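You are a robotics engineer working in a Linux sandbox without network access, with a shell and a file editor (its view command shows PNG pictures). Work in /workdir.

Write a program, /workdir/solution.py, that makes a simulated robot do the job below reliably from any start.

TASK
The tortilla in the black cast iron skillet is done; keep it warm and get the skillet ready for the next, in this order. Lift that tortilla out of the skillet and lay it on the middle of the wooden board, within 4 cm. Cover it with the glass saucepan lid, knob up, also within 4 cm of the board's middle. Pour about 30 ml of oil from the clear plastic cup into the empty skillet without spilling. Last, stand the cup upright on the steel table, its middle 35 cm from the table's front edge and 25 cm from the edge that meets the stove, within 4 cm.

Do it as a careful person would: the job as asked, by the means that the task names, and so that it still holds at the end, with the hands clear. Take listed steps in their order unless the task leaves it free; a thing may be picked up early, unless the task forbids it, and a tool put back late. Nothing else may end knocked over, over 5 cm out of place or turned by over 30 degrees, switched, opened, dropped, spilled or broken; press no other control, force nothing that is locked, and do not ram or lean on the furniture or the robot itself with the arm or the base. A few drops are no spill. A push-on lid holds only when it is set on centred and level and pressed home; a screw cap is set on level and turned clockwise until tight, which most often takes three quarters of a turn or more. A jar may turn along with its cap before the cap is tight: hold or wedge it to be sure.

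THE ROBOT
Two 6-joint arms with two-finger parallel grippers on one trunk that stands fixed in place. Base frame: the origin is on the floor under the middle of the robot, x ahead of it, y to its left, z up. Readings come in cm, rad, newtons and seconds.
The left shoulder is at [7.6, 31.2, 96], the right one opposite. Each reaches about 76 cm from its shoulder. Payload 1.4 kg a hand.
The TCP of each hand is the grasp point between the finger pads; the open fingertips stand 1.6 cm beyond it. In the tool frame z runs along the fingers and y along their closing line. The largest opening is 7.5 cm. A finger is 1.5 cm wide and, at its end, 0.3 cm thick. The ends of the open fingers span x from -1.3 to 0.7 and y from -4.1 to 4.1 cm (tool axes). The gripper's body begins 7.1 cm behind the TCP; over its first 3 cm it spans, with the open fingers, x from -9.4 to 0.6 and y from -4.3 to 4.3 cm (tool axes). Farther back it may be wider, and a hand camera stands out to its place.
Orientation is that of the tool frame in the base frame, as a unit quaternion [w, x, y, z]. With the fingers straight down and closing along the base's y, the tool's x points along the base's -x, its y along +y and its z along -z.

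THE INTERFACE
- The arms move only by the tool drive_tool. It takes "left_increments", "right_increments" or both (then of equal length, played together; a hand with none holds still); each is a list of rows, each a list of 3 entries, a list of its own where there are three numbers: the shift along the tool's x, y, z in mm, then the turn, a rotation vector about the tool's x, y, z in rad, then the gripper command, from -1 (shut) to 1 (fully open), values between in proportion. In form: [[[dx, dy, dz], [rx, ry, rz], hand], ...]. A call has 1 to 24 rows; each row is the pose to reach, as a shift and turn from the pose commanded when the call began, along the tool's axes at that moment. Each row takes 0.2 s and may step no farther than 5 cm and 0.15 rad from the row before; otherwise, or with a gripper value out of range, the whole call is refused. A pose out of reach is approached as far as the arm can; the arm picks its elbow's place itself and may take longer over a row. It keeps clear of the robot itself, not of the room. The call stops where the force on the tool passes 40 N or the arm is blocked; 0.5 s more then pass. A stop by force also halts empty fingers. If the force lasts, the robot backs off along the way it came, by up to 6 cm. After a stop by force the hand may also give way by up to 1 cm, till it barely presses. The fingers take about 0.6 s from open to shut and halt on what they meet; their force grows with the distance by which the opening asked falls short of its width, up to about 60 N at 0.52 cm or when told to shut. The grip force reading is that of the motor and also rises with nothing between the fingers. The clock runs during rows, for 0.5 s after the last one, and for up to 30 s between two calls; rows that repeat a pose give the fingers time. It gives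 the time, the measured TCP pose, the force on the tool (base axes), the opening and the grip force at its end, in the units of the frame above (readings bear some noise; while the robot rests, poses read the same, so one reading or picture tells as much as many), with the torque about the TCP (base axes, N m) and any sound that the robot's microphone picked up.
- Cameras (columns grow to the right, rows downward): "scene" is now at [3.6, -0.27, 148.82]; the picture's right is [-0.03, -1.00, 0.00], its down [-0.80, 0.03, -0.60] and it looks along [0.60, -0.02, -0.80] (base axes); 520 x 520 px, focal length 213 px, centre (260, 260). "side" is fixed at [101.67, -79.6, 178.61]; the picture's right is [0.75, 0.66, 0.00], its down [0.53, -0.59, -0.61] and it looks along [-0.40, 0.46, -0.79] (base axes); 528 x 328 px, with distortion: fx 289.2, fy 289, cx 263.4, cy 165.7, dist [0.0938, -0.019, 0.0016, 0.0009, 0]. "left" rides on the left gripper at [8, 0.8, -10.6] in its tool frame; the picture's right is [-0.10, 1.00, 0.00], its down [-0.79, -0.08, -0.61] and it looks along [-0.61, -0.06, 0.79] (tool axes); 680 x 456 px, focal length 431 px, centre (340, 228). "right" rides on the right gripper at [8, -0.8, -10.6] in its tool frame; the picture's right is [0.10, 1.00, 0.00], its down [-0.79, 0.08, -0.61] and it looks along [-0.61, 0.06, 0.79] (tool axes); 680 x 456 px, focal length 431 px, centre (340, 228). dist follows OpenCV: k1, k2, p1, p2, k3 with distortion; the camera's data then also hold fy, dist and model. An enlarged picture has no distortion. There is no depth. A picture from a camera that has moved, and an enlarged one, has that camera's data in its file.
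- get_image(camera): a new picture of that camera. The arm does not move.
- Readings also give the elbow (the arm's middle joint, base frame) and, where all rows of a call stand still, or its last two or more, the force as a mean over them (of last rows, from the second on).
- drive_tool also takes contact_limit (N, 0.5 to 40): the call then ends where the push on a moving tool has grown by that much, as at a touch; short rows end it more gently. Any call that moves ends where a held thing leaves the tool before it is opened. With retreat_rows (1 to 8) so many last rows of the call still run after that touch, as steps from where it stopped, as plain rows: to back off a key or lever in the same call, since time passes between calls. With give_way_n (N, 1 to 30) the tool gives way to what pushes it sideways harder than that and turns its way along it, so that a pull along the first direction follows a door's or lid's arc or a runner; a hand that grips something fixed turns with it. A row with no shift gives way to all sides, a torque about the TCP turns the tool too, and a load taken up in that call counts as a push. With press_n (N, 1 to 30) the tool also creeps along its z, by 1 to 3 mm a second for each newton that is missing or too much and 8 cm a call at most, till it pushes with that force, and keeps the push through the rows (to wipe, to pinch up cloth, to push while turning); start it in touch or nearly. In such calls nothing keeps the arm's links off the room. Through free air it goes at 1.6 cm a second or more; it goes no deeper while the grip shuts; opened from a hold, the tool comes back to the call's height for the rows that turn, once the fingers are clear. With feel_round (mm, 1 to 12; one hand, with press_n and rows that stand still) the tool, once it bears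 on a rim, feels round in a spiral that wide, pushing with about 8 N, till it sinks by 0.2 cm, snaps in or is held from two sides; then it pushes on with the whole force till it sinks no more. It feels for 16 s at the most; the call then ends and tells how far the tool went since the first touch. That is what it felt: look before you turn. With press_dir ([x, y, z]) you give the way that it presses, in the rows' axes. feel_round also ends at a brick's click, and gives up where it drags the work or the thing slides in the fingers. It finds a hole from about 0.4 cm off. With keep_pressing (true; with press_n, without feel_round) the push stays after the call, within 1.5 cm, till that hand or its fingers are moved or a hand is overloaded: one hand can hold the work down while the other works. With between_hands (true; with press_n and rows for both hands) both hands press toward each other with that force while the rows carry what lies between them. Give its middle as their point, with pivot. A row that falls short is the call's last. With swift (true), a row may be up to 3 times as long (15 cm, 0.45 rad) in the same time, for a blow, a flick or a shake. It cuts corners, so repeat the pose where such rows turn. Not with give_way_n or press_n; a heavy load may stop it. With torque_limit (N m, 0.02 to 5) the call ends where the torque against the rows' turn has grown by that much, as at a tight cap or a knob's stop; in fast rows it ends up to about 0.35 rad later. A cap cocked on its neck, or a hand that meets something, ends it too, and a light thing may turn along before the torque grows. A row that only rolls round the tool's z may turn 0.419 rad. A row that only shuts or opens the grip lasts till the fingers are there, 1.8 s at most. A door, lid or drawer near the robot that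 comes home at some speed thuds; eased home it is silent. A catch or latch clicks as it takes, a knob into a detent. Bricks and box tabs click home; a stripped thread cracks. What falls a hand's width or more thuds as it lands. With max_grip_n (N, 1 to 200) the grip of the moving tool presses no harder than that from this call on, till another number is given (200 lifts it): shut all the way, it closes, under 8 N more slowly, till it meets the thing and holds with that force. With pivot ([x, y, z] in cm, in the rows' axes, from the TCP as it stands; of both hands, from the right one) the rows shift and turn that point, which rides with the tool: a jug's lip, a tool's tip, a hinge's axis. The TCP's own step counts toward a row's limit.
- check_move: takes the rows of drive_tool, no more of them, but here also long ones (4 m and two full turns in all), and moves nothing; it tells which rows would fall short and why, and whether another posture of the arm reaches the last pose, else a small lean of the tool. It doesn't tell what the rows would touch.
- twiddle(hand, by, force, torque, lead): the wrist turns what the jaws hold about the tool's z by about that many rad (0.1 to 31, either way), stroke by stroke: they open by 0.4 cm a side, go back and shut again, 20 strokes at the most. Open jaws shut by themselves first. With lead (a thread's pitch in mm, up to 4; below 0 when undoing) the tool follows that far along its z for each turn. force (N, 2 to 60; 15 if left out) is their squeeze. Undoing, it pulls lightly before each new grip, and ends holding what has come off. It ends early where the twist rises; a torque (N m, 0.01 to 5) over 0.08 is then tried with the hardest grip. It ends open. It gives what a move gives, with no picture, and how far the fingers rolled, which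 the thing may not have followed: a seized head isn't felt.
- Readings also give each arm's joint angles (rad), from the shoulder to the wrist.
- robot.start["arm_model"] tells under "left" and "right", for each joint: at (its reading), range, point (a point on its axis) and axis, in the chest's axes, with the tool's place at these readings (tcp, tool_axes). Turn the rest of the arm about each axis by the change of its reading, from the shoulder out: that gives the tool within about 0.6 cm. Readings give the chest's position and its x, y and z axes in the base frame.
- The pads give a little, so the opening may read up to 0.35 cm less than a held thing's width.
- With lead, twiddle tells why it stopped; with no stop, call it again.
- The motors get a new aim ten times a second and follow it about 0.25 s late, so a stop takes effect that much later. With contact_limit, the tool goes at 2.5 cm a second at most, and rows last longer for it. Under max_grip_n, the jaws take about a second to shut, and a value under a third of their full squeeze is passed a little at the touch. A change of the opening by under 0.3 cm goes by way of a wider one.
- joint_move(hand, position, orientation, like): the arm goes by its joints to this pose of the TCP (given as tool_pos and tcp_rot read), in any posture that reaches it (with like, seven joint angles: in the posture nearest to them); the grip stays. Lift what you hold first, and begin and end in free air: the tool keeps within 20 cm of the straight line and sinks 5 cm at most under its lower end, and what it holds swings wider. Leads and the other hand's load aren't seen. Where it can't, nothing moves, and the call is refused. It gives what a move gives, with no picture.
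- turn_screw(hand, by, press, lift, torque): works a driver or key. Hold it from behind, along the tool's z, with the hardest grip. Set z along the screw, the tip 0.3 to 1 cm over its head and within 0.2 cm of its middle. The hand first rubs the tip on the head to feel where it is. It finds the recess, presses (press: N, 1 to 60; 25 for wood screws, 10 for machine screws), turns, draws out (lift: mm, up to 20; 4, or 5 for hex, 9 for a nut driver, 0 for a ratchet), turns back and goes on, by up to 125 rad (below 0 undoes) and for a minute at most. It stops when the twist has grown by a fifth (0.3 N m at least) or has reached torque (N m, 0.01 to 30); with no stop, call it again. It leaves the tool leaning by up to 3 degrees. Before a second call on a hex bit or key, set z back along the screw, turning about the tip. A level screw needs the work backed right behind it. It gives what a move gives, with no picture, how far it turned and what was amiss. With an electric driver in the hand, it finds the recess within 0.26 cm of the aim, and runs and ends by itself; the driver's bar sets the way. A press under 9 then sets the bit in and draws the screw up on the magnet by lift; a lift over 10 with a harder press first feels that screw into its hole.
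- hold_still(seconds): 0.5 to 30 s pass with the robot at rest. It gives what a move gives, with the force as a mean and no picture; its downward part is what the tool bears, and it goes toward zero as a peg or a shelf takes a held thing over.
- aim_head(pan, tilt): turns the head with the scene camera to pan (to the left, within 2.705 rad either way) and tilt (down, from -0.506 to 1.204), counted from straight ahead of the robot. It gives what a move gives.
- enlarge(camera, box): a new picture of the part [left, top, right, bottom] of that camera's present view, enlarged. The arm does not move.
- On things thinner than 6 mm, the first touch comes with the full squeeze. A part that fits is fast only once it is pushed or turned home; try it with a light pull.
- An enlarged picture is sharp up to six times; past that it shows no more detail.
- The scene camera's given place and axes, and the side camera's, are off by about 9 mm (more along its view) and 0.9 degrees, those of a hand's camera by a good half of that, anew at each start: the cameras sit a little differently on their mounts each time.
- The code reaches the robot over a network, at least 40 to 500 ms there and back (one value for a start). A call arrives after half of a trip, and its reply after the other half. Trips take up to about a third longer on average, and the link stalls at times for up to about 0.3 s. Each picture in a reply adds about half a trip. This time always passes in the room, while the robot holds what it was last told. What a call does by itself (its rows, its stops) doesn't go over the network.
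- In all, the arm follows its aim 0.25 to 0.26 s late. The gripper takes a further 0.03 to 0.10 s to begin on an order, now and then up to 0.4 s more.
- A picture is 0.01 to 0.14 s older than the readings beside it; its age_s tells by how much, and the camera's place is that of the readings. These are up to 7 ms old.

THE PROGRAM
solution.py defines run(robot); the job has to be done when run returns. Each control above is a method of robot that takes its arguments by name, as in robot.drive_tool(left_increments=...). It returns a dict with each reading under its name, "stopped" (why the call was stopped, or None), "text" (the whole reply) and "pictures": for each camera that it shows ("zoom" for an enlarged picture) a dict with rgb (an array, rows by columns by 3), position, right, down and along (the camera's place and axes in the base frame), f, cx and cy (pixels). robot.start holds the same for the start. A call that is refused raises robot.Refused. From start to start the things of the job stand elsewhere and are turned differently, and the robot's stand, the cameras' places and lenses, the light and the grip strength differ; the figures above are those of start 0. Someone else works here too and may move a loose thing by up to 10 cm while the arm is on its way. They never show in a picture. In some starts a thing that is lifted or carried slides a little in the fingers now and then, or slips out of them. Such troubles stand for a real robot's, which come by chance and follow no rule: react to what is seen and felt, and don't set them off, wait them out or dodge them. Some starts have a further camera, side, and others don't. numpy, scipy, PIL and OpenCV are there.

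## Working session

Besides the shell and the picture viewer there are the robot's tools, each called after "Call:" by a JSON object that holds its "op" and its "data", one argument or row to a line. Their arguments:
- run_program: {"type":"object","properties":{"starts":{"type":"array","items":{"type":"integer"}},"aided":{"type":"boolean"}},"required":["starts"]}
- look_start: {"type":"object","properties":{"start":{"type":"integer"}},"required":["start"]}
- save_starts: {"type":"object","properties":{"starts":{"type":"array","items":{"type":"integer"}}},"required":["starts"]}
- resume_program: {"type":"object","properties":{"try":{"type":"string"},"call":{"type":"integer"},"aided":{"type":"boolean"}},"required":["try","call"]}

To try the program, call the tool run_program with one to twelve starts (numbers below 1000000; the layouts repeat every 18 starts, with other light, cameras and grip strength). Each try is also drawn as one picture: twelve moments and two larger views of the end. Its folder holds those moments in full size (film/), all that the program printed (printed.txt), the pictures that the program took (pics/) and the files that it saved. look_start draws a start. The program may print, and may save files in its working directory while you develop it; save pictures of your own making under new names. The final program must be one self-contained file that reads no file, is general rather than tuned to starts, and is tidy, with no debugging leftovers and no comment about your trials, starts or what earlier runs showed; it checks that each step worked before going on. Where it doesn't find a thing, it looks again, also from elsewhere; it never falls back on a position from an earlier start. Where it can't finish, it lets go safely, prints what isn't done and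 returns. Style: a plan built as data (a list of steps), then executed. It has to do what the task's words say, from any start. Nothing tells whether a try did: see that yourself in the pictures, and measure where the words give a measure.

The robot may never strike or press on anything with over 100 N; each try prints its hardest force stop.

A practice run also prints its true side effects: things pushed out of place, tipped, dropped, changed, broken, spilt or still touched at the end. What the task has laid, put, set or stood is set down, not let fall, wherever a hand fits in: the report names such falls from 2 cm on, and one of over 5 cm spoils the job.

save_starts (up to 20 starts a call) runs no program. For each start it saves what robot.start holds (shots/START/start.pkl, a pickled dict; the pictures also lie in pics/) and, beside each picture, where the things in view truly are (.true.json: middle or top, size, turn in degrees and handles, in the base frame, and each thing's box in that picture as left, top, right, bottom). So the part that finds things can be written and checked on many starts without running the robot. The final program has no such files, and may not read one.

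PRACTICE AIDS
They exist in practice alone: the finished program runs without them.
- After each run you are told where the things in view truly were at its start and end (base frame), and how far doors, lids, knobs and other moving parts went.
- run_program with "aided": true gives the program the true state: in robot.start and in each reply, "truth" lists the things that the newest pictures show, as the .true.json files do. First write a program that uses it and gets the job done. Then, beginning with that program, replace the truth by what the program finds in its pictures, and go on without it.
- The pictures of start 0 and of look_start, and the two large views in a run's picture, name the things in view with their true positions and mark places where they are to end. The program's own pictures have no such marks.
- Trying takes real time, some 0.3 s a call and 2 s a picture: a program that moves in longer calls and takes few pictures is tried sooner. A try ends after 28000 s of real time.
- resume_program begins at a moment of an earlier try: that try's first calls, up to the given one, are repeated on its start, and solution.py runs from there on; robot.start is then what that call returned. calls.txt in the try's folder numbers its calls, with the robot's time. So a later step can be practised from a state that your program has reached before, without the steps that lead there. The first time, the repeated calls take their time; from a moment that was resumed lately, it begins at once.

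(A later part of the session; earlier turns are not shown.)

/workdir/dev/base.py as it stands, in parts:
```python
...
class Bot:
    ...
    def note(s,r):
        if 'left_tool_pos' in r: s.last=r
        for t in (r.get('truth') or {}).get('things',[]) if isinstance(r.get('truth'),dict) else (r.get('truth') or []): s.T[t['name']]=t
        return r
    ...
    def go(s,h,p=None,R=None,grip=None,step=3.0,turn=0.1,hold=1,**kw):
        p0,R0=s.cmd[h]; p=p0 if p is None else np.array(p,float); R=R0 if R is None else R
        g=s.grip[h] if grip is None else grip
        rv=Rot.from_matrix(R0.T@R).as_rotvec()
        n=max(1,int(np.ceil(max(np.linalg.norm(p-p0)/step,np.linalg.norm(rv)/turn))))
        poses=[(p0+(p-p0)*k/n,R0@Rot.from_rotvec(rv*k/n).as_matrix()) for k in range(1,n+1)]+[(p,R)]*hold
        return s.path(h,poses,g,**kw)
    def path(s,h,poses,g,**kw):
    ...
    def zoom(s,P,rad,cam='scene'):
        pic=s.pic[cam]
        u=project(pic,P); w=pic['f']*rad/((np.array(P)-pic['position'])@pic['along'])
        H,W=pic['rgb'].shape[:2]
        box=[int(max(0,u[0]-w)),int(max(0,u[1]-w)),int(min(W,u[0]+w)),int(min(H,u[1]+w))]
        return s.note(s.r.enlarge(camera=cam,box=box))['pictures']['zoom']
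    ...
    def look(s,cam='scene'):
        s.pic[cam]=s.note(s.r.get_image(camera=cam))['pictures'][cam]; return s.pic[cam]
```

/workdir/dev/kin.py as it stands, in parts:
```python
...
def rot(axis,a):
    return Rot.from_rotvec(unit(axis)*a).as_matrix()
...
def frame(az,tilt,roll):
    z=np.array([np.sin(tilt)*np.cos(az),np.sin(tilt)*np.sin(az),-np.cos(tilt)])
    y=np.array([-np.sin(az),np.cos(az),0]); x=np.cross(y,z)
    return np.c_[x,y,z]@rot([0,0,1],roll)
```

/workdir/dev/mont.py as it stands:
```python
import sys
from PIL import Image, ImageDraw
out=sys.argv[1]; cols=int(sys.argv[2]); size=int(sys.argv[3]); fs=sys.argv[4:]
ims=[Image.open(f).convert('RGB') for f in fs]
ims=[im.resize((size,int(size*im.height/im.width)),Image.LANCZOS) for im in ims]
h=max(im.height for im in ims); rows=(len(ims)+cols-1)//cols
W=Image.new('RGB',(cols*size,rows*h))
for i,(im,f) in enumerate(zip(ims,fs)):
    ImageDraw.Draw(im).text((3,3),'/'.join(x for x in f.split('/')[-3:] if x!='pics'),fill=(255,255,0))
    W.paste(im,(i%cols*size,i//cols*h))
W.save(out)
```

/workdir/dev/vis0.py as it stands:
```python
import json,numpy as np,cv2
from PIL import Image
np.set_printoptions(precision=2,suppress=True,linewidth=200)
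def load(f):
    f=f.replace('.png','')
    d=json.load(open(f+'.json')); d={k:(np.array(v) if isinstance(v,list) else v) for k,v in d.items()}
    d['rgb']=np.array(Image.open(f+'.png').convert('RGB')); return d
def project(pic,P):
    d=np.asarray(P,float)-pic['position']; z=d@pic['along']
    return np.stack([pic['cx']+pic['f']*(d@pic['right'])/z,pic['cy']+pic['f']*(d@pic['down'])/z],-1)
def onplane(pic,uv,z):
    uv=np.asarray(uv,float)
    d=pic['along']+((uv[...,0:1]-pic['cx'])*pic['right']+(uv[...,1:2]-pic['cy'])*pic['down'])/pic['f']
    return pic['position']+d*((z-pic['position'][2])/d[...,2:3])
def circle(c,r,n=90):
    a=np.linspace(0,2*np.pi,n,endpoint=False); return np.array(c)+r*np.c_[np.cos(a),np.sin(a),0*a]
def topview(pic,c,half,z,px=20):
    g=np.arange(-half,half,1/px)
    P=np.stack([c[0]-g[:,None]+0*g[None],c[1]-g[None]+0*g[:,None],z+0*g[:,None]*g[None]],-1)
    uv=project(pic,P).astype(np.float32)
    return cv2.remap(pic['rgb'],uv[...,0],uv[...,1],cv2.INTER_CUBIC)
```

Call:
{"op": "resume_program", "data": {
  "try": "005_start0",
  "call": 26,
  "aided": true
}}

```text
start 0: the program ran to its end; ended at 63 s after 17 calls; force stops 0; side effects: oil cup is still touched; picture: runs/006_start0/film.png
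truly, at the start (base frame, cm): tortilla middle [56.0, -42.5, 90.6], its own corners [[59.5, -48.6, 90.6], [62.0, -39.1, 90.6], [52.5, -36.4, 90.6], [49.9, -46.0, 90.6]], 100% lying open; board top [44.0, -8.0, 92.2], turned -90.0 degrees; saucepan lid middle [44.1, 29.1, 92.9], turned 1.0 degrees; deli cup middle [68.1, -8.7, 93.8], turned 8.0 degrees; cast iron skillet middle [59.0, -48.3, 93.4], turned -59.0 degrees; steel table top [70.0, 48.1, 90.0], turned -90.0 degrees; hot plate knob middle [48.2, -44.0, 80.0], turned to 180.0 degrees (shut 0.0, open 180.0); wooden board middle [44.0, -8.0, 91.1], turned -90.0 degrees; middle drawer middle [46.9, 48.2, 75.4], slid to 0.0 (shut 0.0, open 38.0); cooler handle middle [60.7, 59.5, 100.0], turned to 112.0 degrees (shut 112.0, open 0.0); offset spatula middle [42.0, 74.9, 91.4], turned -90.0 degrees; right drawer middle [46.9, 0.9, 75.4], slid to 0.0 (shut 0.0, open 38.0)
truly, at the end (base frame, cm): tortilla middle [44.7, -8.5, 92.5], its own corners [[51.4, -10.6, 92.3], [46.7, -1.9, 92.3], [38.0, -6.6, 92.3], [42.5, -15.0, 92.5]], 100% lying open; board top [44.0, -8.0, 92.2], turned -90.0 degrees; saucepan lid middle [44.1, 29.1, 92.9], turned 1.0 degrees; deli cup middle [66.3, -8.6, 100.3], turned 16.0 degrees; cast iron skillet middle [59.0, -48.3, 93.4], turned -59.0 degrees; steel table top [70.0, 48.1, 90.0], turned -90.0 degrees; wooden board middle [44.0, -8.0, 91.1], turned -90.0 degrees; plastic sheet middle [91.1, 0.5, 90.3], its own corners [[101.3, 3.8, 90.0], [87.4, 10.5, 90.2], [81.2, -2.9, 90.0], [94.7, -9.6, 90.7]], 100% lying open; right drawer middle [46.9, 0.9, 75.4], slid to 0.0 (shut 0.0, open 38.0); middle drawer middle [46.9, 48.2, 75.4], slid to 0.0 (shut 0.0, open 38.0); cooler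 handle middle [60.7, 59.5, 100.0], turned to 112.0 degrees (shut 112.0, open 0.0); offset spatula middle [42.0, 74.9, 91.4], turned -90.0 degrees; press lever middle [75.9, 34.1, 93.9], turned to 183.0 degrees (shut 0.0, open 183.0)
truly, parts that move: hot plate knob turns from 0 (shut) to 180 (open) degrees: 180 at the start, 180 to 180 on the way, 180 at the end; middle drawer slides from 0 (shut) to 380 (open) mm: 0 at the start, 0 to 0 on the way, 0 at the end; cooler handle turns from 112 (shut) to 0 (open) degrees: 112 at the start, 112 to 112 on the way, 112 at the end; right drawer slides from 0 (shut) to 380 (open) mm: 0 at the start, 0 to 0 on the way, 0 at the end; press lever turns from 0 (shut) to 183 (open) degrees: 183 at the start, 183 to 183 on the way, 183 at the end
[[-0.47 -0.4   0.79]
 [-0.36  0.9   0.24]
 [-0.81 -0.17 -0.56]]
t=50.7 right cmd [ 57.39  -7.49 106.4 ] at [ 56.89  -7.36 106.48] dR [0.22 0.84 0.73] F [0.0, -1.2, 0.3] gap 3.81 0.1
t=53.1 right cmd [ 62.58  -4.64 100.22] at [ 61.83  -4.39 100.2 ] dR [0.01 1.06 0.76] F [-6.0, -4.1, -1.9] gap 3.81 0.1
t=56.0 right cmd [66.53 -3.43 96.4 ] at [66.56 -2.96 97.04] dR [ 0.75 -0.09  0.2 ] F [-6.4, -2.7, 0.3] gap 3.81 0.2
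  CUP {'name': 'deli cup', 'centre': [68.1, -8.7, 93.8], 'size': [11.6, 11.3, 7.7], 'yaw': 8.0, 'tilt': 0, 'foot_top_z': [90.0, 97.7]}
t=58.8 right cmd [66.53 -3.43 96.4 ] at [66.75 -3.09 97.15] dR [ 0.8  -0.34  0.22] F [-5.3, -2.4, -0.3] gap 0.38 59.8
  CUP {'name': 'deli cup', 'centre': [68.6, -7.5, 93.9], 'size': [11.6, 11.3, 7.7], 'yaw': 16.0, 'tilt': 0, 'foot_top_z': [90.0, 97.7]}
t=62.2 right cmd [ 63.79  -4.65 106.4 ] at [ 64.38  -4.19 103.66] dR [0.02 1.3  0.39] F [-1.8, -1.3, -2.4] gap 0.38 60.4
  CUP {'name': 'deli cup', 'centre': [66.3, -8.6, 100.3], 'size': [11.6, 11.3, 7.7], 'yaw': 16.0, 'tilt': 2, 'foot_top_z': [96.2, 104.3]}
```

```bash
cd /workdir; tail -18 runs/006_start0/calls.txt | tr '\n' ';'; python3 dev/mont.py pics/a.png 4 420 $(ls runs/006_start0/pics/*right.png | tail -4) $(ls runs/006_start0/pics/*zoom.png | tail -4)
```

```text
26 44.1 s drive_tool;27 45.3 s hold_still;28 46.6 s aim_head;29 46.8 s get_image;30 50.7 s drive_tool;31 50.9 s get_image;32 53.1 s drive_tool;33 53.3 s get_image;34 53.6 s enlarge;35 56.0 s drive_tool;36 56.2 s get_image;37 56.6 s enlarge;38 58.8 s drive_tool;39 59.1 s get_image;40 59.4 s enlarge;41 62.2 s drive_tool;42 62.4 s get_image;43 62.7 s enlarge;
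```

View /workdir/pics/a.png

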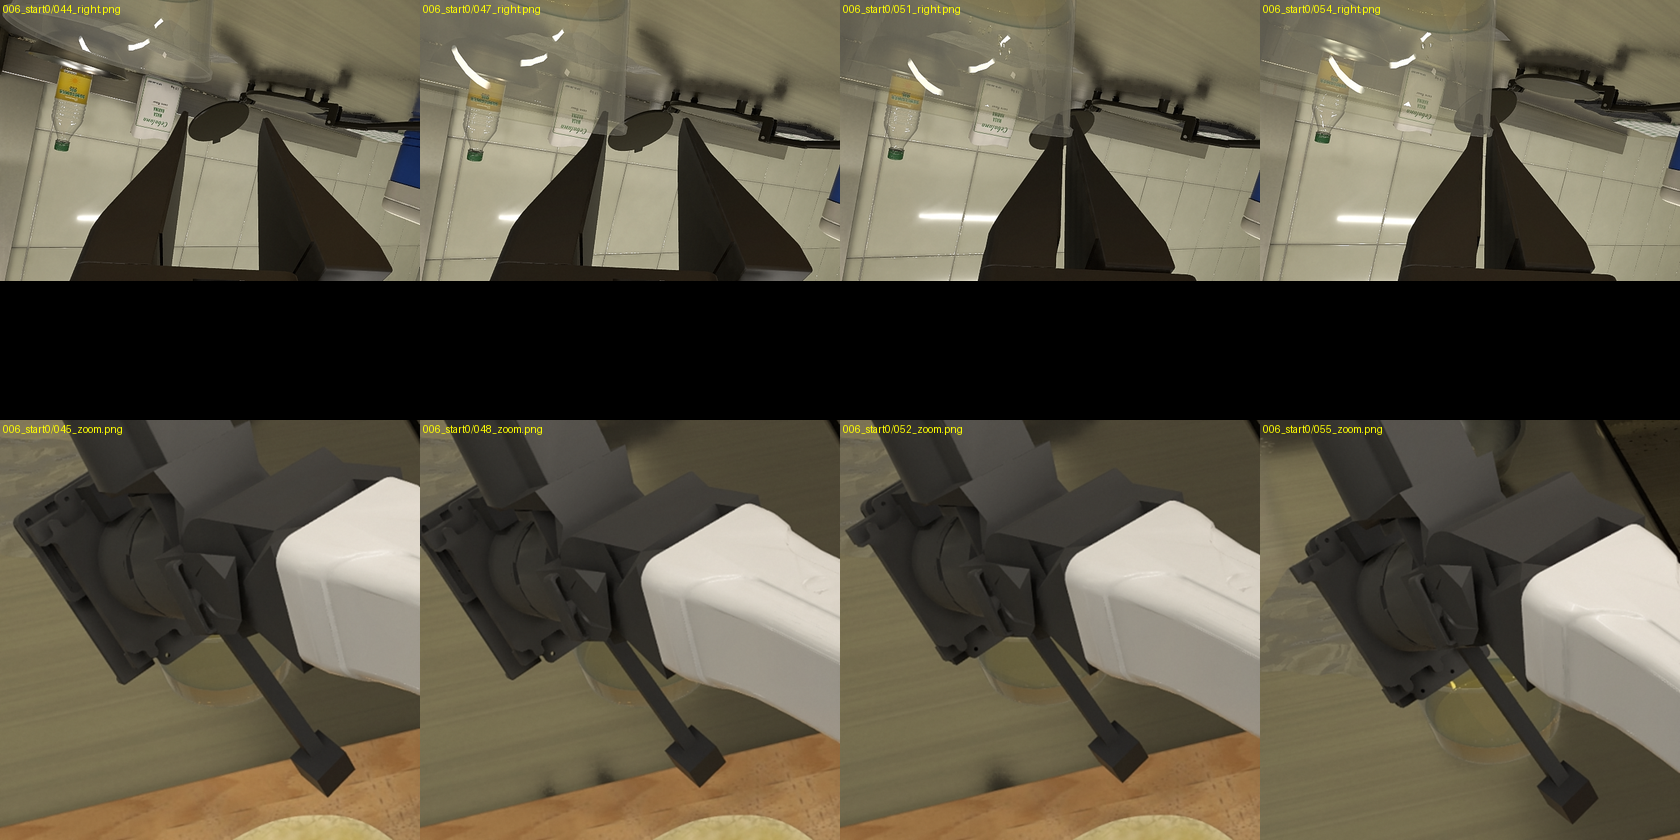

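```bash
cd /workdir/dev; cat > e5.py <<'E'
D=np.radians
Z=np.array([0,0,1.])
def cup(b):
    t=b.T['deli cup']; print('  CUP',t['centre'],t['tilt'],t['foot_top_z'],{k:v for k,v in t.items() if k not in('name','centre','size','yaw','tilt','foot_top_z','box')}); return t
def run(robot):
    b=Bot(robot); h='right'
    b.note(robot.hold_still(seconds=0.5)); b.cmd[h]=b.pose(h); b.grip[h]=-1
    b.note(robot.aim_head(pan=-0.6,tilt=0.75)); b.look()
    s=np.array([56,-42.5,90.5])
    az=np.arctan2(s[1]+30,s[0]-6)
    u=np.array([np.cos(az),np.sin(az),0]); v=np.array([-u[1],u[0],0])
    R0=rot(u,D(-10))@frame(az,D(55),0)
    arm=11.1*v+0.7*u-1.0*Z
    def pose(a,z):
        Q=rot(u,D(a)); return np.r_[s[:2],z]+Q@arm,Q@R0
    b.go(h,b.cmd[h][0]+[-3,0,4],step=1.5)
    b.go(h,*pose(0,108),step=1.5,turn=0.05)
    b.zoom(s+[0,3,7],17); cup(b)
    b.path(h,[pose(a,108-a*0.18) for a in range(2,43,2)],-1)
    b.zoom(s+[0,3,7],17); cup(b)
    for a in range(44,60,2):
        r=b.path(h,[pose(a,100)]*8,-1)
        b.zoom(s+[0,3,7],17); cup(b); 
        if a in (44,54): b.look('right')
        print([l for l in r['text'].split('\n') if not l.startswith(('left','right','chest','head','time'))])
    b.path(h,[pose(a,108-a*0.14) for a in range(54,-1,-3)],-1)
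    b.zoom(s+[0,3,7],17); cup(b)
    b.go(h,b.cmd[h][0]+[0,15,0],step=1.5)
    b.zoom(s,15); cup(b); print(b.T)
E
cat kin.py base.py e5.py > ../solution.py
```

```text
(no output)
```

Call:
{"op": "resume_program", "data": {
  "try": "006_start0",
  "call": 41,
  "aided": true
}}

```text
start 0: the program ran to its end; ended at 107 s after 30 calls; force stops 0; side effects: oil cup is still touched; picture: runs/007_start0/film.png
truly, at the start (base frame, cm): tortilla middle [56.0, -42.5, 90.6], its own corners [[59.5, -48.6, 90.6], [62.0, -39.1, 90.6], [52.5, -36.4, 90.6], [49.9, -46.0, 90.6]], 100% lying open; board top [44.0, -8.0, 92.2], turned -90.0 degrees; saucepan lid middle [44.1, 29.1, 92.9], turned 1.0 degrees; deli cup middle [68.1, -8.7, 93.8], turned 8.0 degrees; cast iron skillet middle [59.0, -48.3, 93.4], turned -59.0 degrees; steel table top [70.0, 48.1, 90.0], turned -90.0 degrees; hot plate knob middle [48.2, -44.0, 80.0], turned to 180.0 degrees (shut 0.0, open 180.0); wooden board middle [44.0, -8.0, 91.1], turned -90.0 degrees; middle drawer middle [46.9, 48.2, 75.4], slid to 0.0 (shut 0.0, open 38.0); cooler handle middle [60.7, 59.5, 100.0], turned to 112.0 degrees (shut 112.0, open 0.0); offset spatula middle [42.0, 74.9, 91.4], turned -90.0 degrees; right drawer middle [46.9, 0.9, 75.4], slid to 0.0 (shut 0.0, open 38.0)
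truly, at the end (base frame, cm): tortilla middle [44.7, -8.5, 92.5], its own corners [[51.4, -10.6, 92.3], [46.7, -1.9, 92.3], [38.0, -6.6, 92.3], [42.5, -15.0, 92.5]], 100% lying open; board top [44.0, -8.0, 92.2], turned -90.0 degrees; saucepan lid middle [44.1, 29.1, 92.9], turned 1.0 degrees; deli cup middle [57.9, -21.9, 103.9], turned -21.0 degrees; cast iron skillet middle [59.0, -48.3, 93.4], turned -59.0 degrees; steel table top [70.0, 48.1, 90.0], turned -90.0 degrees; wooden board middle [44.0, -8.0, 91.1], turned -90.0 degrees; middle drawer middle [46.9, 48.2, 75.4], slid to 0.0 (shut 0.0, open 38.0); right drawer middle [46.9, 0.9, 75.4], slid to 0.0 (shut 0.0, open 38.0); cooler handle middle [60.7, 59.5, 100.0], turned to 112.0 degrees (shut 112.0, open 0.0); offset spatula middle [42.0, 74.9, 91.4], turned -90.0 degrees; plastic sheet middle [91.1, 0.5, 90.3], its own corners [[101.3, 3.8, 90.0], [87.4, 10.5, 90.2], [81.2, -2.9, 90.0], [94.7, -9.6, 90.7]], 100% lying open
truly, parts that move: hot plate knob turns from 0 (shut) to 180 (open) degrees: 180 at the start, 180 to 180 on the way, 180 at the end; middle drawer slides from 0 (shut) to 380 (open) mm: 0 at the start, 0 to 0 on the way, 0 at the end; cooler handle turns from 112 (shut) to 0 (open) degrees: 112 at the start, 112 to 112 on the way, 112 at the end; right drawer slides from 0 (shut) to 380 (open) mm: 0 at the start, 0 to 0 on the way, 0 at the end; press lever turns from 0 (shut) to 183 (open) degrees: 183 at the start, 183 to 183 on the way, 183 at the end
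': 1.0}, 'board': {'name': 'board', 'top': [44.0, -8.0, 92.2], 'size': [33.1, 22.5], 'yaw': -90.0}, 'saucepan lid': {'name': 'saucepan lid', 'centre': [44.1, 29.1, 92.9], 'size': [18.0, 18.0, 5.8], 'yaw': 1.0, 'tilt': 0, 'foot_top_z': [90.0, 95.8], 'handles': [[44.1, 29.1, 95.2]]}, 'deli cup': {'name': 'deli cup', 'centre': [57.9, -21.9, 103.9], 'size': [11.6, 11.3, 7.7], 'yaw': -21.0, 'tilt': 3, 'foot_top_z': [99.8, 108.1]}, 'cast iron skillet': {'name': 'cast iron skillet', 'centre': [59.0, -48.3, 93.4], 'size': [38.3, 25.7, 6.8], 'yaw': -59.0, 'tilt': 0, 'foot_top_z': [90.0, 96.8]}, 'steel table': {'name': 'steel table', 'top': [70.0, 48.1, 90.0], 'size': [150.0, 76.0], 'yaw': -90.0}, 'wooden board': {'name': 'wooden board', 'centre': [44.0, -8.0, 91.1], 'size': [36.0, 25.0, 2.2], 'yaw': -90.0, 'tilt': 0, 'foot_top_z': [90.0, 92.2]}, 'plastic sheet': {'name': 'plastic sheet', 'centre': [91.1, 0.5, 90.3], 'corners': [[101.3, 3.8, 90.0], [87.4, 10.5, 90.2], [81.2, -2.9, 90.0], [94.7, -9.6, 90.7]], 'top_z': 91.1, 'own_corners': [[101.3, 3.8, 90.0], [87.4, 10.5, 90.2], [81.2, -2.9, 90.0], [94.7, -9.6, 90.7]], 'lies_open': 1.0}, 'right drawer': {'name': 'right drawer', 'centre': [46.9, 0.9, 75.4], 'handles': [[27.4, 0.8, 78.5]], 'moves': 'slides', 'axis': [-1.0, 0.0, 0.0], 'now': 0.0, 'shut_open': [0.0, 38.0]}, 'middle drawer': {'name': 'middle drawer', 'centre': [46.9, 48.2, 75.4], 'handles': [[27.4, 48.1, 78.5]], 'moves': 'slides', 'axis': [-1.0, 0.0, 0.0], 'now': 0.0, 'shut_open': [0.0, 38.0]}, 'cooler handle': {'name': 'cooler handle', 'centre': [60.7, 59.5, 100.0], 'handles': [[57.0, 59.5, 98.5]], 'moves': 'turns', 'axis': [0.0, -1.0, 0.0], 'pivot': [70.5, 59.5, 104.0], 'now': 112.0, 'shut_open': [112.0, 0.0]}, 'offset spatula': {'name': 'offset spatula', 'centre': [42.0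, 74.9, 91.4], 'size': [27.4, 2.6, 2.8], 'yaw': -90.0, 'tilt': 6, 'foot_top_z': [88.7, 94.1]}, 'press lever': {'name': 'press lever', 'centre': [75.9, 34.1, 93.9], 'handles': [[70.8, 35.9, 92.9]], 'moves': 'turns', 'axis': [-0.34, -0.94, 0.0], 'pivot': [84.4, 31.0, 95.1], 'now': 183.0, 'shut_open': [0.0, 183.0]}, 'hot plate knob': {'name': 'hot plate knob', 'centre': [48.2, -44.0, 80.0], 'handles': [[47.0, -44.0, 80.0]], 'moves': 'turns', 'axis': [-1.0, 0.0, 0.0], 'pivot': [49.8, -44.0, 80.0], 'now': 180.0, 'shut_open': [0.0, 180.0]}, 'hot plate lid': {'name': 'hot plate lid', 'centre': [82.2, -68.1, 89.3], 'size': [31.6, 31.6, 1.8], 'yaw': -90.0, 'tilt': 0, 'foot_top_z': [88.4, 90.1]}}
```

```bash
cd /workdir; cut -c1-170 runs/007_start0/printed.txt | grep -v '^\[\]' | head -32; python3 dev/mont.py pics/a.png 4 420 $(ls runs/007_start0/pics/*zoom.png | tail -12)
```

```text
t=66.8 right cmd [ 61.33  -4.2  107.64] at [ 61.41  -4.24 106.23] dR [-0.67  1.78  0.38] F [1.3, 0.0, -1.8] gap 0.38 60.5
t=71.6 right cmd [ 59.37 -31.9  107.  ] at [ 59.27 -31.55 106.26] dR [0.51 1.36 0.71] F [5.1, 1.2, 1.0] gap 0.38 60.3
  CUP [57.9, -36.6, 102.9] 2 [98.8, 107.0] {}
t=76.8 right cmd [ 58.84 -34.02 107.12] at [ 58.73 -33.96 106.35] dR [0.27 1.73 0.05] F [4.6, 0.7, 0.7] gap 0.38 60.5
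  CUP [58.2, -35.3, 100.5] 42 [93.3, 107.8] {}
t=79.4 right cmd [ 58.78 -34.25 106.99] at [ 58.63 -34.13 106.2 ] dR [ 0.09  1.39 -0.07] F [4.6, -0.9, 0.2] gap 0.38 60.0
  CUP [58.2, -35.3, 100.3] 44 [93.0, 107.6] {}
t=82.4 right cmd [ 58.72 -34.49 107.29] at [ 58.63 -34.46 106.54] dR [ 0.49  1.36 -0.24] F [4.6, -0.8, 0.8] gap 0.38 60.3
  CUP [58.3, -35.3, 100.6] 47 [93.2, 108.0] {}
t=85.0 right cmd [ 58.66 -34.74 107.58] at [ 58.48 -34.69 106.71] dR [0.27 1.77 0.19] F [1.2, 0.2, -1.3] gap 0.38 59.7
  CUP [58.1, -35.4, 100.7] 48 [93.3, 108.2] {}
t=87.6 right cmd [ 58.6  -35.   107.86] at [ 58.45 -35.   107.1 ] dR [ 0.33  1.81 -0.04] F [0.8, 1.1, -0.3] gap 0.38 59.7
  CUP [58.1, -35.4, 101.1] 50 [93.6, 108.6] {}
t=90.2 right cmd [ 58.53 -35.28 108.13] at [ 58.55 -35.3  107.52] dR [ 0.12  1.25 -0.18] F [5.3, -1.4, 0.4] gap 0.38 60.2
  CUP [58.4, -35.5, 101.5] 52 [94.1, 109.0] {}
t=92.8 right cmd [ 58.46 -35.56 108.39] at [ 58.42 -35.61 107.67] dR [ 0.53  1.24 -0.08] F [4.3, -1.8, 1.3] gap 0.38 59.5
  CUP [58.3, -35.6, 101.7] 55 [94.2, 109.1] {}
t=95.9 right cmd [ 58.39 -35.84 108.64] at [ 58.34 -35.8  108.01] dR [0.51 1.23 0.13] F [3.4, -1.2, 0.0] gap 0.38 60.0
  CUP [58.3, -35.6, 102.0] 57 [94.5, 109.5] {}
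t=98.5 right cmd [ 58.31 -36.14 108.88] at [ 58.4  -36.18 108.46] dR [ 0.32  0.78 -0.18] F [3.8, -1.4, 1.1] gap 0.38 59.5
  CUP [58.4, -35.7, 102.5] 58 [95.1, 109.9] {}
t=103.5 right cmd [ 59.37 -31.9  107.  ] at [ 59.09 -31.87 107.36] dR [ 1.25 -0.34  0.04] F [-9.8, -2.2, -5.0] gap 0.38 60.1
  CUP [57.7, -37.1, 103.9] 3 [99.7, 108.0] {}
t=106.8 right cmd [ 59.37 -16.9  107.  ] at [ 59.23 -17.   107.53] dR [ 0.63 -0.23  0.49] F [-6.7, -4.2, -4.2] gap 0.35 59.6
  CUP [57.9, -21.9, 103.9] 3 [99.8, 108.1] {}
{'tortilla': {'name': 'tortilla', 'centre': [44.7, -8.5, 92.5], 'corners': [[49.8, -3.7, 92.3], [40.5, -2.8, 92.3], [39.2, -12.4, 93.5], [49.5, -13.7, 92.3]], 'top_z': 93
```

View /workdir/pics/a.png

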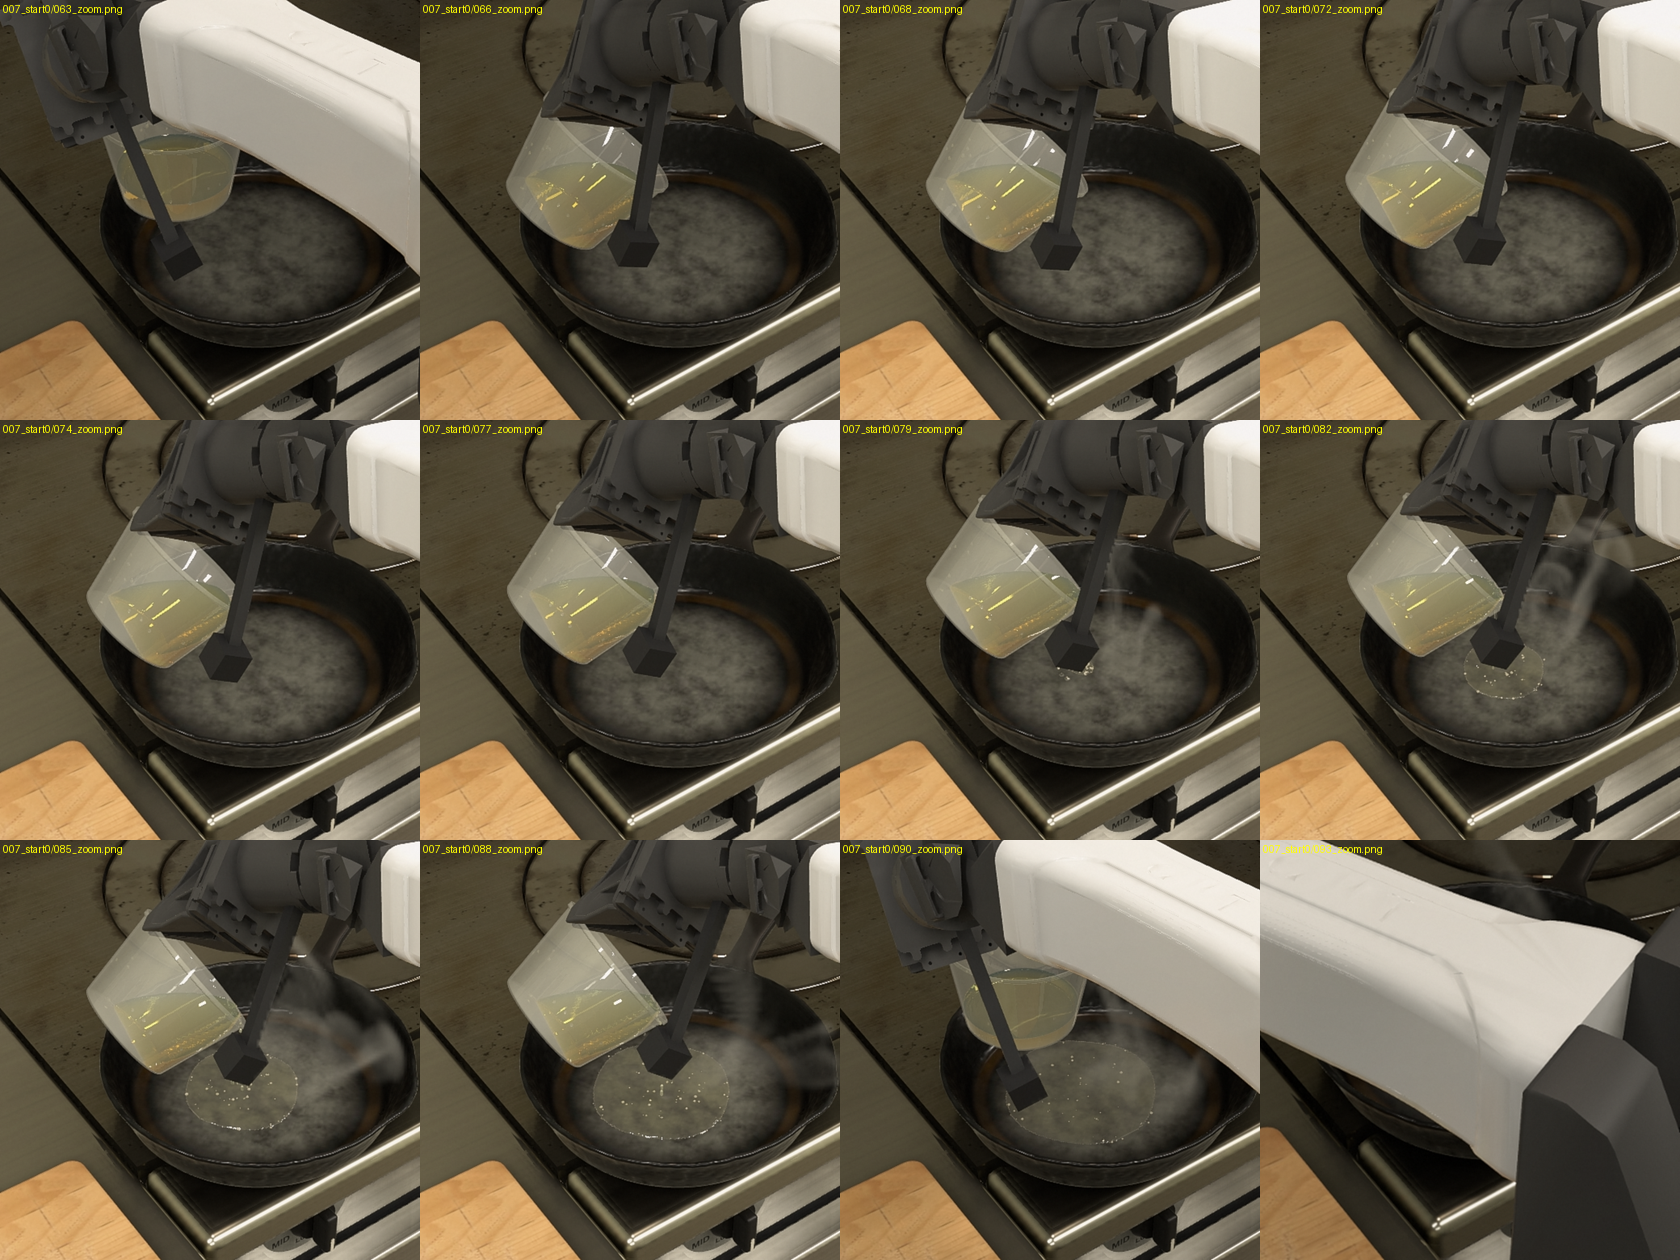

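```bash
cd /workdir/dev; tail -4 ../runs/007_start0/calls.txt; cat > e6.py <<'E'
D=np.radians
Z=np.array([0,0,1.])
def cup(b):
    t=b.T['deli cup']; print('  CUP',t['centre'],t['tilt'],t['foot_top_z']); return t
def run(robot):
    b=Bot(robot); h='right'
    b.note(robot.hold_still(seconds=0.5)); b.cmd[h]=b.pose(h); b.grip[h]=-1
    c=np.array([68.1,-8.7,93.8]); az=np.arctan2(c[1]+30,c[0]-6)+D(5)
    u=np.array([np.cos(az),np.sin(az),0]); v=np.array([-u[1],u[0],0])
    R=rot(u,D(-10))@frame(az,D(55),0)
    g=np.r_[c[:2],96.4]+4.8*v+0.2*u
    b.go(h,g+6*Z,R,step=1.5)
    b.go(h,g,R,step=0.7)
    b.go(h,grip=0,hold=4)
    b.go(h,g+8*Z-4*u,R,step=1)
    b.go(h,g+2*Z-14*u-5*v,R,step=2); b.look('right')
    b.go(h,[30,-50,106],frame(-0.6,D(30),0))
    b.note(robot.aim_head(pan=-0.2,tilt=0.85)); b.look()
    t=cup(b)
    b.zoom(t['centre'],10); b.zoom(t['centre'],10)
    b.note(robot.aim_head(pan=-0.6,tilt=0.75)); b.look()
    for i in range(3):
        b.zoom([56,-42.5,90.5],13); robot.hold_still(seconds=10)
E
cat kin.py base.py e6.py > ../solution.py
```

```text
68 103.5 s drive_tool
69 103.7 s enlarge
70 106.8 s drive_tool
71 107.0 s enlarge
```

Call:
{"op": "resume_program", "data": {
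  "try": "007_start0",
  "call": 70,
  "aided": true
}}

```text
start 0: the program ran to its end; ended at 162 s after 20 calls; force stops 0; side effects: none; picture: runs/008_start0/film.png
truly, at the start (base frame, cm): tortilla middle [56.0, -42.5, 90.6], its own corners [[59.5, -48.6, 90.6], [62.0, -39.1, 90.6], [52.5, -36.4, 90.6], [49.9, -46.0, 90.6]], 100% lying open; board top [44.0, -8.0, 92.2], turned -90.0 degrees; saucepan lid middle [44.1, 29.1, 92.9], turned 1.0 degrees; deli cup middle [68.1, -8.7, 93.8], turned 8.0 degrees; cast iron skillet middle [59.0, -48.3, 93.4], turned -59.0 degrees; steel table top [70.0, 48.1, 90.0], turned -90.0 degrees; hot plate knob middle [48.2, -44.0, 80.0], turned to 180.0 degrees (shut 0.0, open 180.0); wooden board middle [44.0, -8.0, 91.1], turned -90.0 degrees; middle drawer middle [46.9, 48.2, 75.4], slid to 0.0 (shut 0.0, open 38.0); cooler handle middle [60.7, 59.5, 100.0], turned to 112.0 degrees (shut 112.0, open 0.0); offset spatula middle [42.0, 74.9, 91.4], turned -90.0 degrees; right drawer middle [46.9, 0.9, 75.4], slid to 0.0 (shut 0.0, open 38.0)
truly, at the end (base frame, cm): tortilla middle [44.7, -8.5, 92.5], its own corners [[51.4, -10.6, 92.3], [46.7, -1.9, 92.3], [38.0, -6.6, 92.3], [42.5, -15.0, 92.5]], 100% lying open; board top [44.0, -8.0, 92.2], turned -90.0 degrees; saucepan lid middle [44.1, 29.1, 92.9], turned 1.0 degrees; deli cup middle [67.8, -10.1, 93.8], turned 12.0 degrees; cast iron skillet middle [59.0, -48.3, 93.4], turned -59.0 degrees; steel table top [70.0, 48.1, 90.0], turned -90.0 degrees; hot plate knob middle [48.2, -44.0, 80.0], turned to 180.0 degrees (shut 0.0, open 180.0); middle drawer middle [46.9, 48.2, 75.4], slid to 0.0 (shut 0.0, open 38.0); cooler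 handle middle [60.7, 59.5, 100.0], turned to 112.0 degrees (shut 112.0, open 0.0); offset spatula middle [42.0, 74.9, 91.4], turned -90.0 degrees
truly, parts that move: hot plate knob turns from 0 (shut) to 180 (open) degrees: 180 at the start, 180 to 180 on the way, 180 at the end; middle drawer slides from 0 (shut) to 380 (open) mm: 0 at the start, 0 to 0 on the way, 0 at the end; cooler handle turns from 112 (shut) to 0 (open) degrees: 112 at the start, 112 to 112 on the way, 112 at the end; right drawer slides from 0 (shut) to 380 (open) mm: 0 at the start, 0 to 0 on the way, 0 at the end; press lever turns from 0 (shut) to 183 (open) degrees: 183 at the start, 183 to 183 on the way, 183 at the end
t=110.9 right cmd [ 66.34  -4.23 102.4 ] at [ 65.78  -5.55 101.37] dR [-0.97  1.64 -3.61] F [4.1, 1.2, -0.5] gap 0.35 59.9
t=113.6 right cmd [66.34 -4.23 96.4 ] at [66.08 -5.44 97.24] dR [-0.31 -0.73 -3.45] F [7.0, 2.8, 2.5] gap 0.35 60.0
t=115.6 right cmd [66.34 -4.23 96.4 ] at [66.1  -5.47 97.27] dR [-0.21 -0.65 -3.41] F [-4.9, -2.4, -1.1] gap 3.74 0.1
t=118.3 right cmd [ 62.68  -5.85 104.4 ] at [ 62.56  -6.82 103.81] dR [-0.63  0.01 -3.21] F [-0.2, -0.7, -1.0] gap 3.74 0.2
t=120.6 right cmd [ 55.57 -14.48  98.4 ] at [ 54.91 -14.8   98.57] dR [-0.46 -0.2  -3.66] F [4.4, 1.0, 0.3] gap 3.74 0.1
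t=124.8 right cmd [ 30. -50. 106.] at [ 27.06 -48.98 106.14] dR [-0.3  -0.91 -3.43] F [-1.0, 2.1, -2.9] gap 3.74 0.0
  CUP [67.8, -10.1, 93.8] 0 [90.0, 97.7]
```

```bash
cd /workdir; python3 dev/mont.py pics/a.png 3 520 runs/002_start0/pics/009_zoom.png $(ls runs/008_start0/pics/*zoom.png | tail -4) $(ls runs/008_start0/pics/*right.png | tail -1)
```

```text
(no output)
```

View /workdir/pics/a.png

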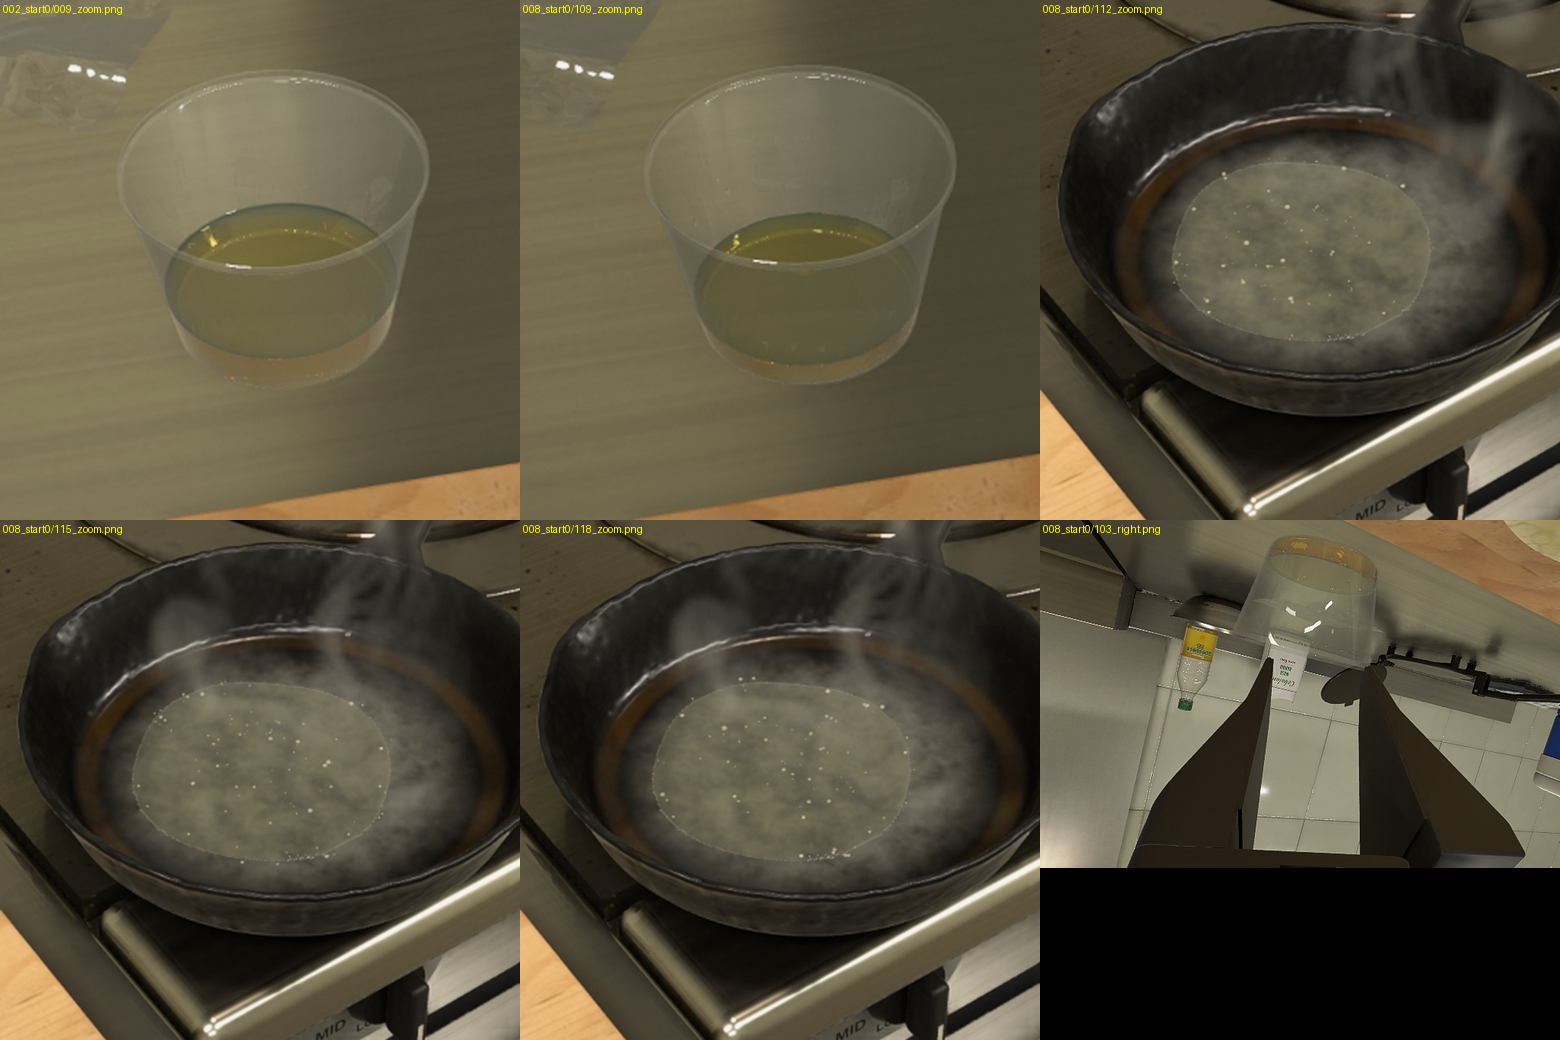

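```bash
cd /workdir/dev; cat > e7.py <<'E'
D=np.radians
Z=np.array([0,0,1.])
def extra(r): print('    ',[l for l in r['text'].split('\n') if not l.startswith(('left_','right_','chest','head','time'))], r['right_joint angles'])
def run(robot):
    b=Bot(robot); h='right'
    b.note(robot.hold_still(seconds=0.5)); b.cmd[h]=b.pose(h); b.grip[h]=-1
    p0,R0=b.pose(h)
    c=np.array([68.1,-8.7,93.8]); az=np.arctan2(c[1]+30,c[0]-6)+D(5)
    u=np.array([np.cos(az),np.sin(az),0]); v=np.array([-u[1],u[0],0])
    R=rot(u,D(-10))@frame(az,D(55),0)
    g=np.r_[c[:2],96.4]+4.8*v+0.2*u
    for i in range(3):
        extra(b.go(h,g+6*Z,R,step=1.5,hold=1+2*i))
        extra(b.go(h,hold=3))
        extra(b.go(h,p0,R0,step=1.5,hold=1+2*i))
E
cat kin.py base.py e7.py > ../solution.py
python3 - <<'E'
from vis0 import *
from scipy.ndimage import map_coordinates, gaussian_filter
from scipy.optimize import minimize
def ring_score(p,G,c,r,sel=None):
    a=np.linspace(0,2*np.pi,180,endpoint=False)
    if sel is not None: a=a[sel(a)]
    P=lambda rr: project(p,np.array(c)+rr*np.c_[np.cos(a),np.sin(a),0*a])
    u=P(r); n=P(r+.1)-u; n/=np.linalg.norm(n,axis=1,keepdims=True)
    s=lambda q: np.stack([map_coordinates(G[...,k],[q[:,1],q[:,0]],order=1) for k in range(3)],-1)
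    return np.minimum(np.linalg.norm(s(u+1.2*n)-s(u-1.2*n),axis=1),12).mean()
for f,c0 in [('../runs/002_start0/pics/009_zoom',(69.3,-9.5)),('../runs/008_start0/pics/109_zoom',(69.0,-10.9))]:
    p=load(f); G=gaussian_filter(p['rgb'].astype(float),(1,1,0))
    def best(z,r,sel=None,span=.5):
        o=[]
        for dx in np.arange(-span,span+.01,.1):
            for dy in np.arange(-.3,.31,.1):
                for dr in np.arange(-.15,.16,.075):
                    o.append((ring_score(p,G,[c0[0]+dx,c0[1]+dy,z],r+dr,sel),c0[0]+dx,c0[1]+dy,r+dr))
        x=minimize(lambda v:-ring_score(p,G,[v[0],v[1],z],v[2],sel),max(o)[1:],method='Nelder-Mead',options=dict(initial_simplex=np.array(max(o)[1:])+np.r_[np.zeros((1,3)),.05*np.eye(3)]))
        return x.x,-x.fun
    print(f); rim=best(97.6,5.9); print(' rim',rim)
    oil=best(91.8,4.65,span=1); print(' oil',oil)
    d=np.r_[oil[0][:2],91.8]-p['position']; k=np.linalg.norm(rim[0][:2]-p['position'][:2])/np.linalg.norm(d[:2]); print('  oil z',(p['position']+k*d)[2],'r',oil[0][2]*k)
p=load('../runs/008_start0/pics/118_zoom')
T=topview(p,(57.5,-44.5),14,90.5); cv2.imwrite('../pics/a.png',T[...,::-1])
E
```

```text
../runs/002_start0/pics/009_zoom
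 rim (array([69.28, -9.44,  5.76]), np.float64(10.559580765420721))
 oil (array([69.52, -9.57,  4.67]), np.float64(11.572818777665816))
  oil z 92.01574678785094 r 4.652048884801679
../runs/008_start0/pics/109_zoom
 rim (array([ 68.78, -10.9 ,   5.92]), np.float64(10.33087295527328))
 oil (array([ 68.55, -10.94,   4.52]), np.float64(11.153133702337923))
  oil z 91.6069475386216 r 4.539973256519568
```

Call:
{"op": "resume_program", "data": {
  "try": "007_start0",
  "call": 70,
  "aided": true
}}

```text
start 0: the program ran to its end; ended at 134 s after 10 calls; force stops 0; side effects: oil cup is still touched; picture: runs/009_start0/film.png
truly, at the start (base frame, cm): tortilla middle [56.0, -42.5, 90.6], its own corners [[59.5, -48.6, 90.6], [62.0, -39.1, 90.6], [52.5, -36.4, 90.6], [49.9, -46.0, 90.6]], 100% lying open; board top [44.0, -8.0, 92.2], turned -90.0 degrees; saucepan lid middle [44.1, 29.1, 92.9], turned 1.0 degrees; deli cup middle [68.1, -8.7, 93.8], turned 8.0 degrees; cast iron skillet middle [59.0, -48.3, 93.4], turned -59.0 degrees; steel table top [70.0, 48.1, 90.0], turned -90.0 degrees; hot plate knob middle [48.2, -44.0, 80.0], turned to 180.0 degrees (shut 0.0, open 180.0); wooden board middle [44.0, -8.0, 91.1], turned -90.0 degrees; middle drawer middle [46.9, 48.2, 75.4], slid to 0.0 (shut 0.0, open 38.0); cooler handle middle [60.7, 59.5, 100.0], turned to 112.0 degrees (shut 112.0, open 0.0); offset spatula middle [42.0, 74.9, 91.4], turned -90.0 degrees; right drawer middle [46.9, 0.9, 75.4], slid to 0.0 (shut 0.0, open 38.0)
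truly, at the end (base frame, cm): tortilla middle [44.7, -8.5, 92.5], its own corners [[51.4, -10.6, 92.3], [46.7, -1.9, 92.3], [38.0, -6.6, 92.3], [42.5, -15.0, 92.5]], 100% lying open; board top [44.0, -8.0, 92.2], turned -90.0 degrees; saucepan lid middle [44.1, 29.1, 92.9], turned 1.0 degrees; deli cup middle [56.5, -21.8, 102.6], turned -23.0 degrees; cast iron skillet middle [59.0, -48.3, 93.4], turned -59.0 degrees; steel table top [70.0, 48.1, 90.0], turned -90.0 degrees; wooden board middle [44.0, -8.0, 91.1], turned -90.0 degrees; middle drawer middle [46.9, 48.2, 75.4], slid to 0.0 (shut 0.0, open 38.0); right drawer middle [46.9, 0.9, 75.4], slid to 0.0 (shut 0.0, open 38.0); cooler handle middle [60.7, 59.5, 100.0], turned to 112.0 degrees (shut 112.0, open 0.0); offset spatula middle [42.0, 74.9, 91.4], turned -90.0 degrees; plastic sheet middle [91.1, 0.5, 90.3], its own corners [[101.3, 3.8, 90.0], [87.4, 10.5, 90.2], [81.2, -2.9, 90.0], [94.7, -9.6, 90.7]], 100% lying open
truly, parts that move: hot plate knob turns from 0 (shut) to 180 (open) degrees: 180 at the start, 180 to 180 on the way, 180 at the end; middle drawer slides from 0 (shut) to 380 (open) mm: 0 at the start, 0 to 0 on the way, 0 at the end; cooler handle turns from 112 (shut) to 0 (open) degrees: 112 at the start, 112 to 112 on the way, 112 at the end; right drawer slides from 0 (shut) to 380 (open) mm: 0 at the start, 0 to 0 on the way, 0 at the end; press lever turns from 0 (shut) to 183 (open) degrees: 183 at the start, 183 to 183 on the way, 183 at the end
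t=110.9 right cmd [ 66.34  -4.23 102.4 ] at [ 65.78  -5.55 101.37] dR [-0.97  1.64 -3.61] F [4.1, 1.2, -0.5] gap 0.35 59.9
     ['right hand out of reach, approached as far as the arm can: row 11 (row 11: the arm is stretched; short by 1.3 cm and 0.052 rad)', "right joints allow a turn about the tool's z of: [2.094, -1.92]"] [0.44, 1.082, 0.0, 0.291, 0.84, 1.744, -0.098]
t=112.4 right cmd [ 66.34  -4.23 102.4 ] at [ 65.88  -5.5  100.45] dR [-1.35  2.24 -3.69] F [5.2, 2.5, -2.4] gap 0.35 60.1
     ["right joints allow a turn about the tool's z of: [2.094, -1.92]"] [0.44, 1.089, 0.0, 0.307, 0.831, 1.744, -0.098]
t=115.6 right cmd [ 59.22 -16.98 107.53] at [ 57.94 -17.19 105.81] dR [-1.03  2.11 -2.25] F [-0.1, -1.0, -5.4] gap 0.35 60.1
     ["right joints allow a turn about the tool's z of: [1.745, -2.443]"] [0.405, 0.583, 0.0, 0.97, 0.831, 2.201, 0.323]
t=119.1 right cmd [ 66.34  -4.23 102.4 ] at [ 65.85  -5.53 100.44] dR [-1.4   2.22 -3.84] F [8.9, 3.6, -0.7] gap 0.35 60.2
     ["right joints allow a turn about the tool's z of: [2.094, -1.92]"] [0.44, 1.073, 0.0, 0.34, 0.812, 1.745, -0.094]
t=120.7 right cmd [ 66.34  -4.23 102.4 ] at [ 65.86  -5.51 100.19] dR [-1.52  2.34 -3.91] F [8.0, 4.3, 0.1] gap 0.35 59.8
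     ["right joints allow a turn about the tool's z of: [2.094, -1.92]"] [0.44, 1.073, 0.0, 0.349, 0.808, 1.747, -0.096]
t=124.2 right cmd [ 59.22 -16.98 107.53] at [ 58.02 -17.15 106.57] dR [-0.65  1.38 -2.35] F [-1.2, -0.2, -5.3] gap 0.35 60.4
     ["right joints allow a turn about the tool's z of: [1.745, -2.443]"] [0.403, 0.583, 0.0, 0.948, 0.841, 2.199, 0.323]
t=128.1 right cmd [ 66.34  -4.23 102.4 ] at [ 66.09  -5.49 101.82] dR [-0.39  0.48 -3.87] F [2.4, 0.0, -0.5] gap 0.35 60.1
     ["right joints allow a turn about the tool's z of: [2.094, -1.92]"] [0.438, 1.084, 0.0, 0.284, 0.826, 1.745, -0.096]
t=129.6 right cmd [ 66.34  -4.23 102.4 ] at [ 66.    -5.52 101.25] dR [-0.8   1.18 -3.94] F [3.5, 1.2, -0.8] gap 0.35 60.0
     ["right joints allow a turn about the tool's z of: [2.094, -1.92]"] [0.438, 1.082, 0.0, 0.3, 0.826, 1.745, -0.096]
t=133.5 right cmd [ 59.22 -16.98 107.53] at [ 58.19 -17.14 106.27] dR [-0.63  1.53 -2.36] F [-2.1, -0.8, -4.3] gap 0.35 60.0
     ["right joints allow a turn about the tool's z of: [1.745, -2.443]"] [0.403, 0.592, 0.0, 0.944, 0.838, 2.199, 0.323]
```

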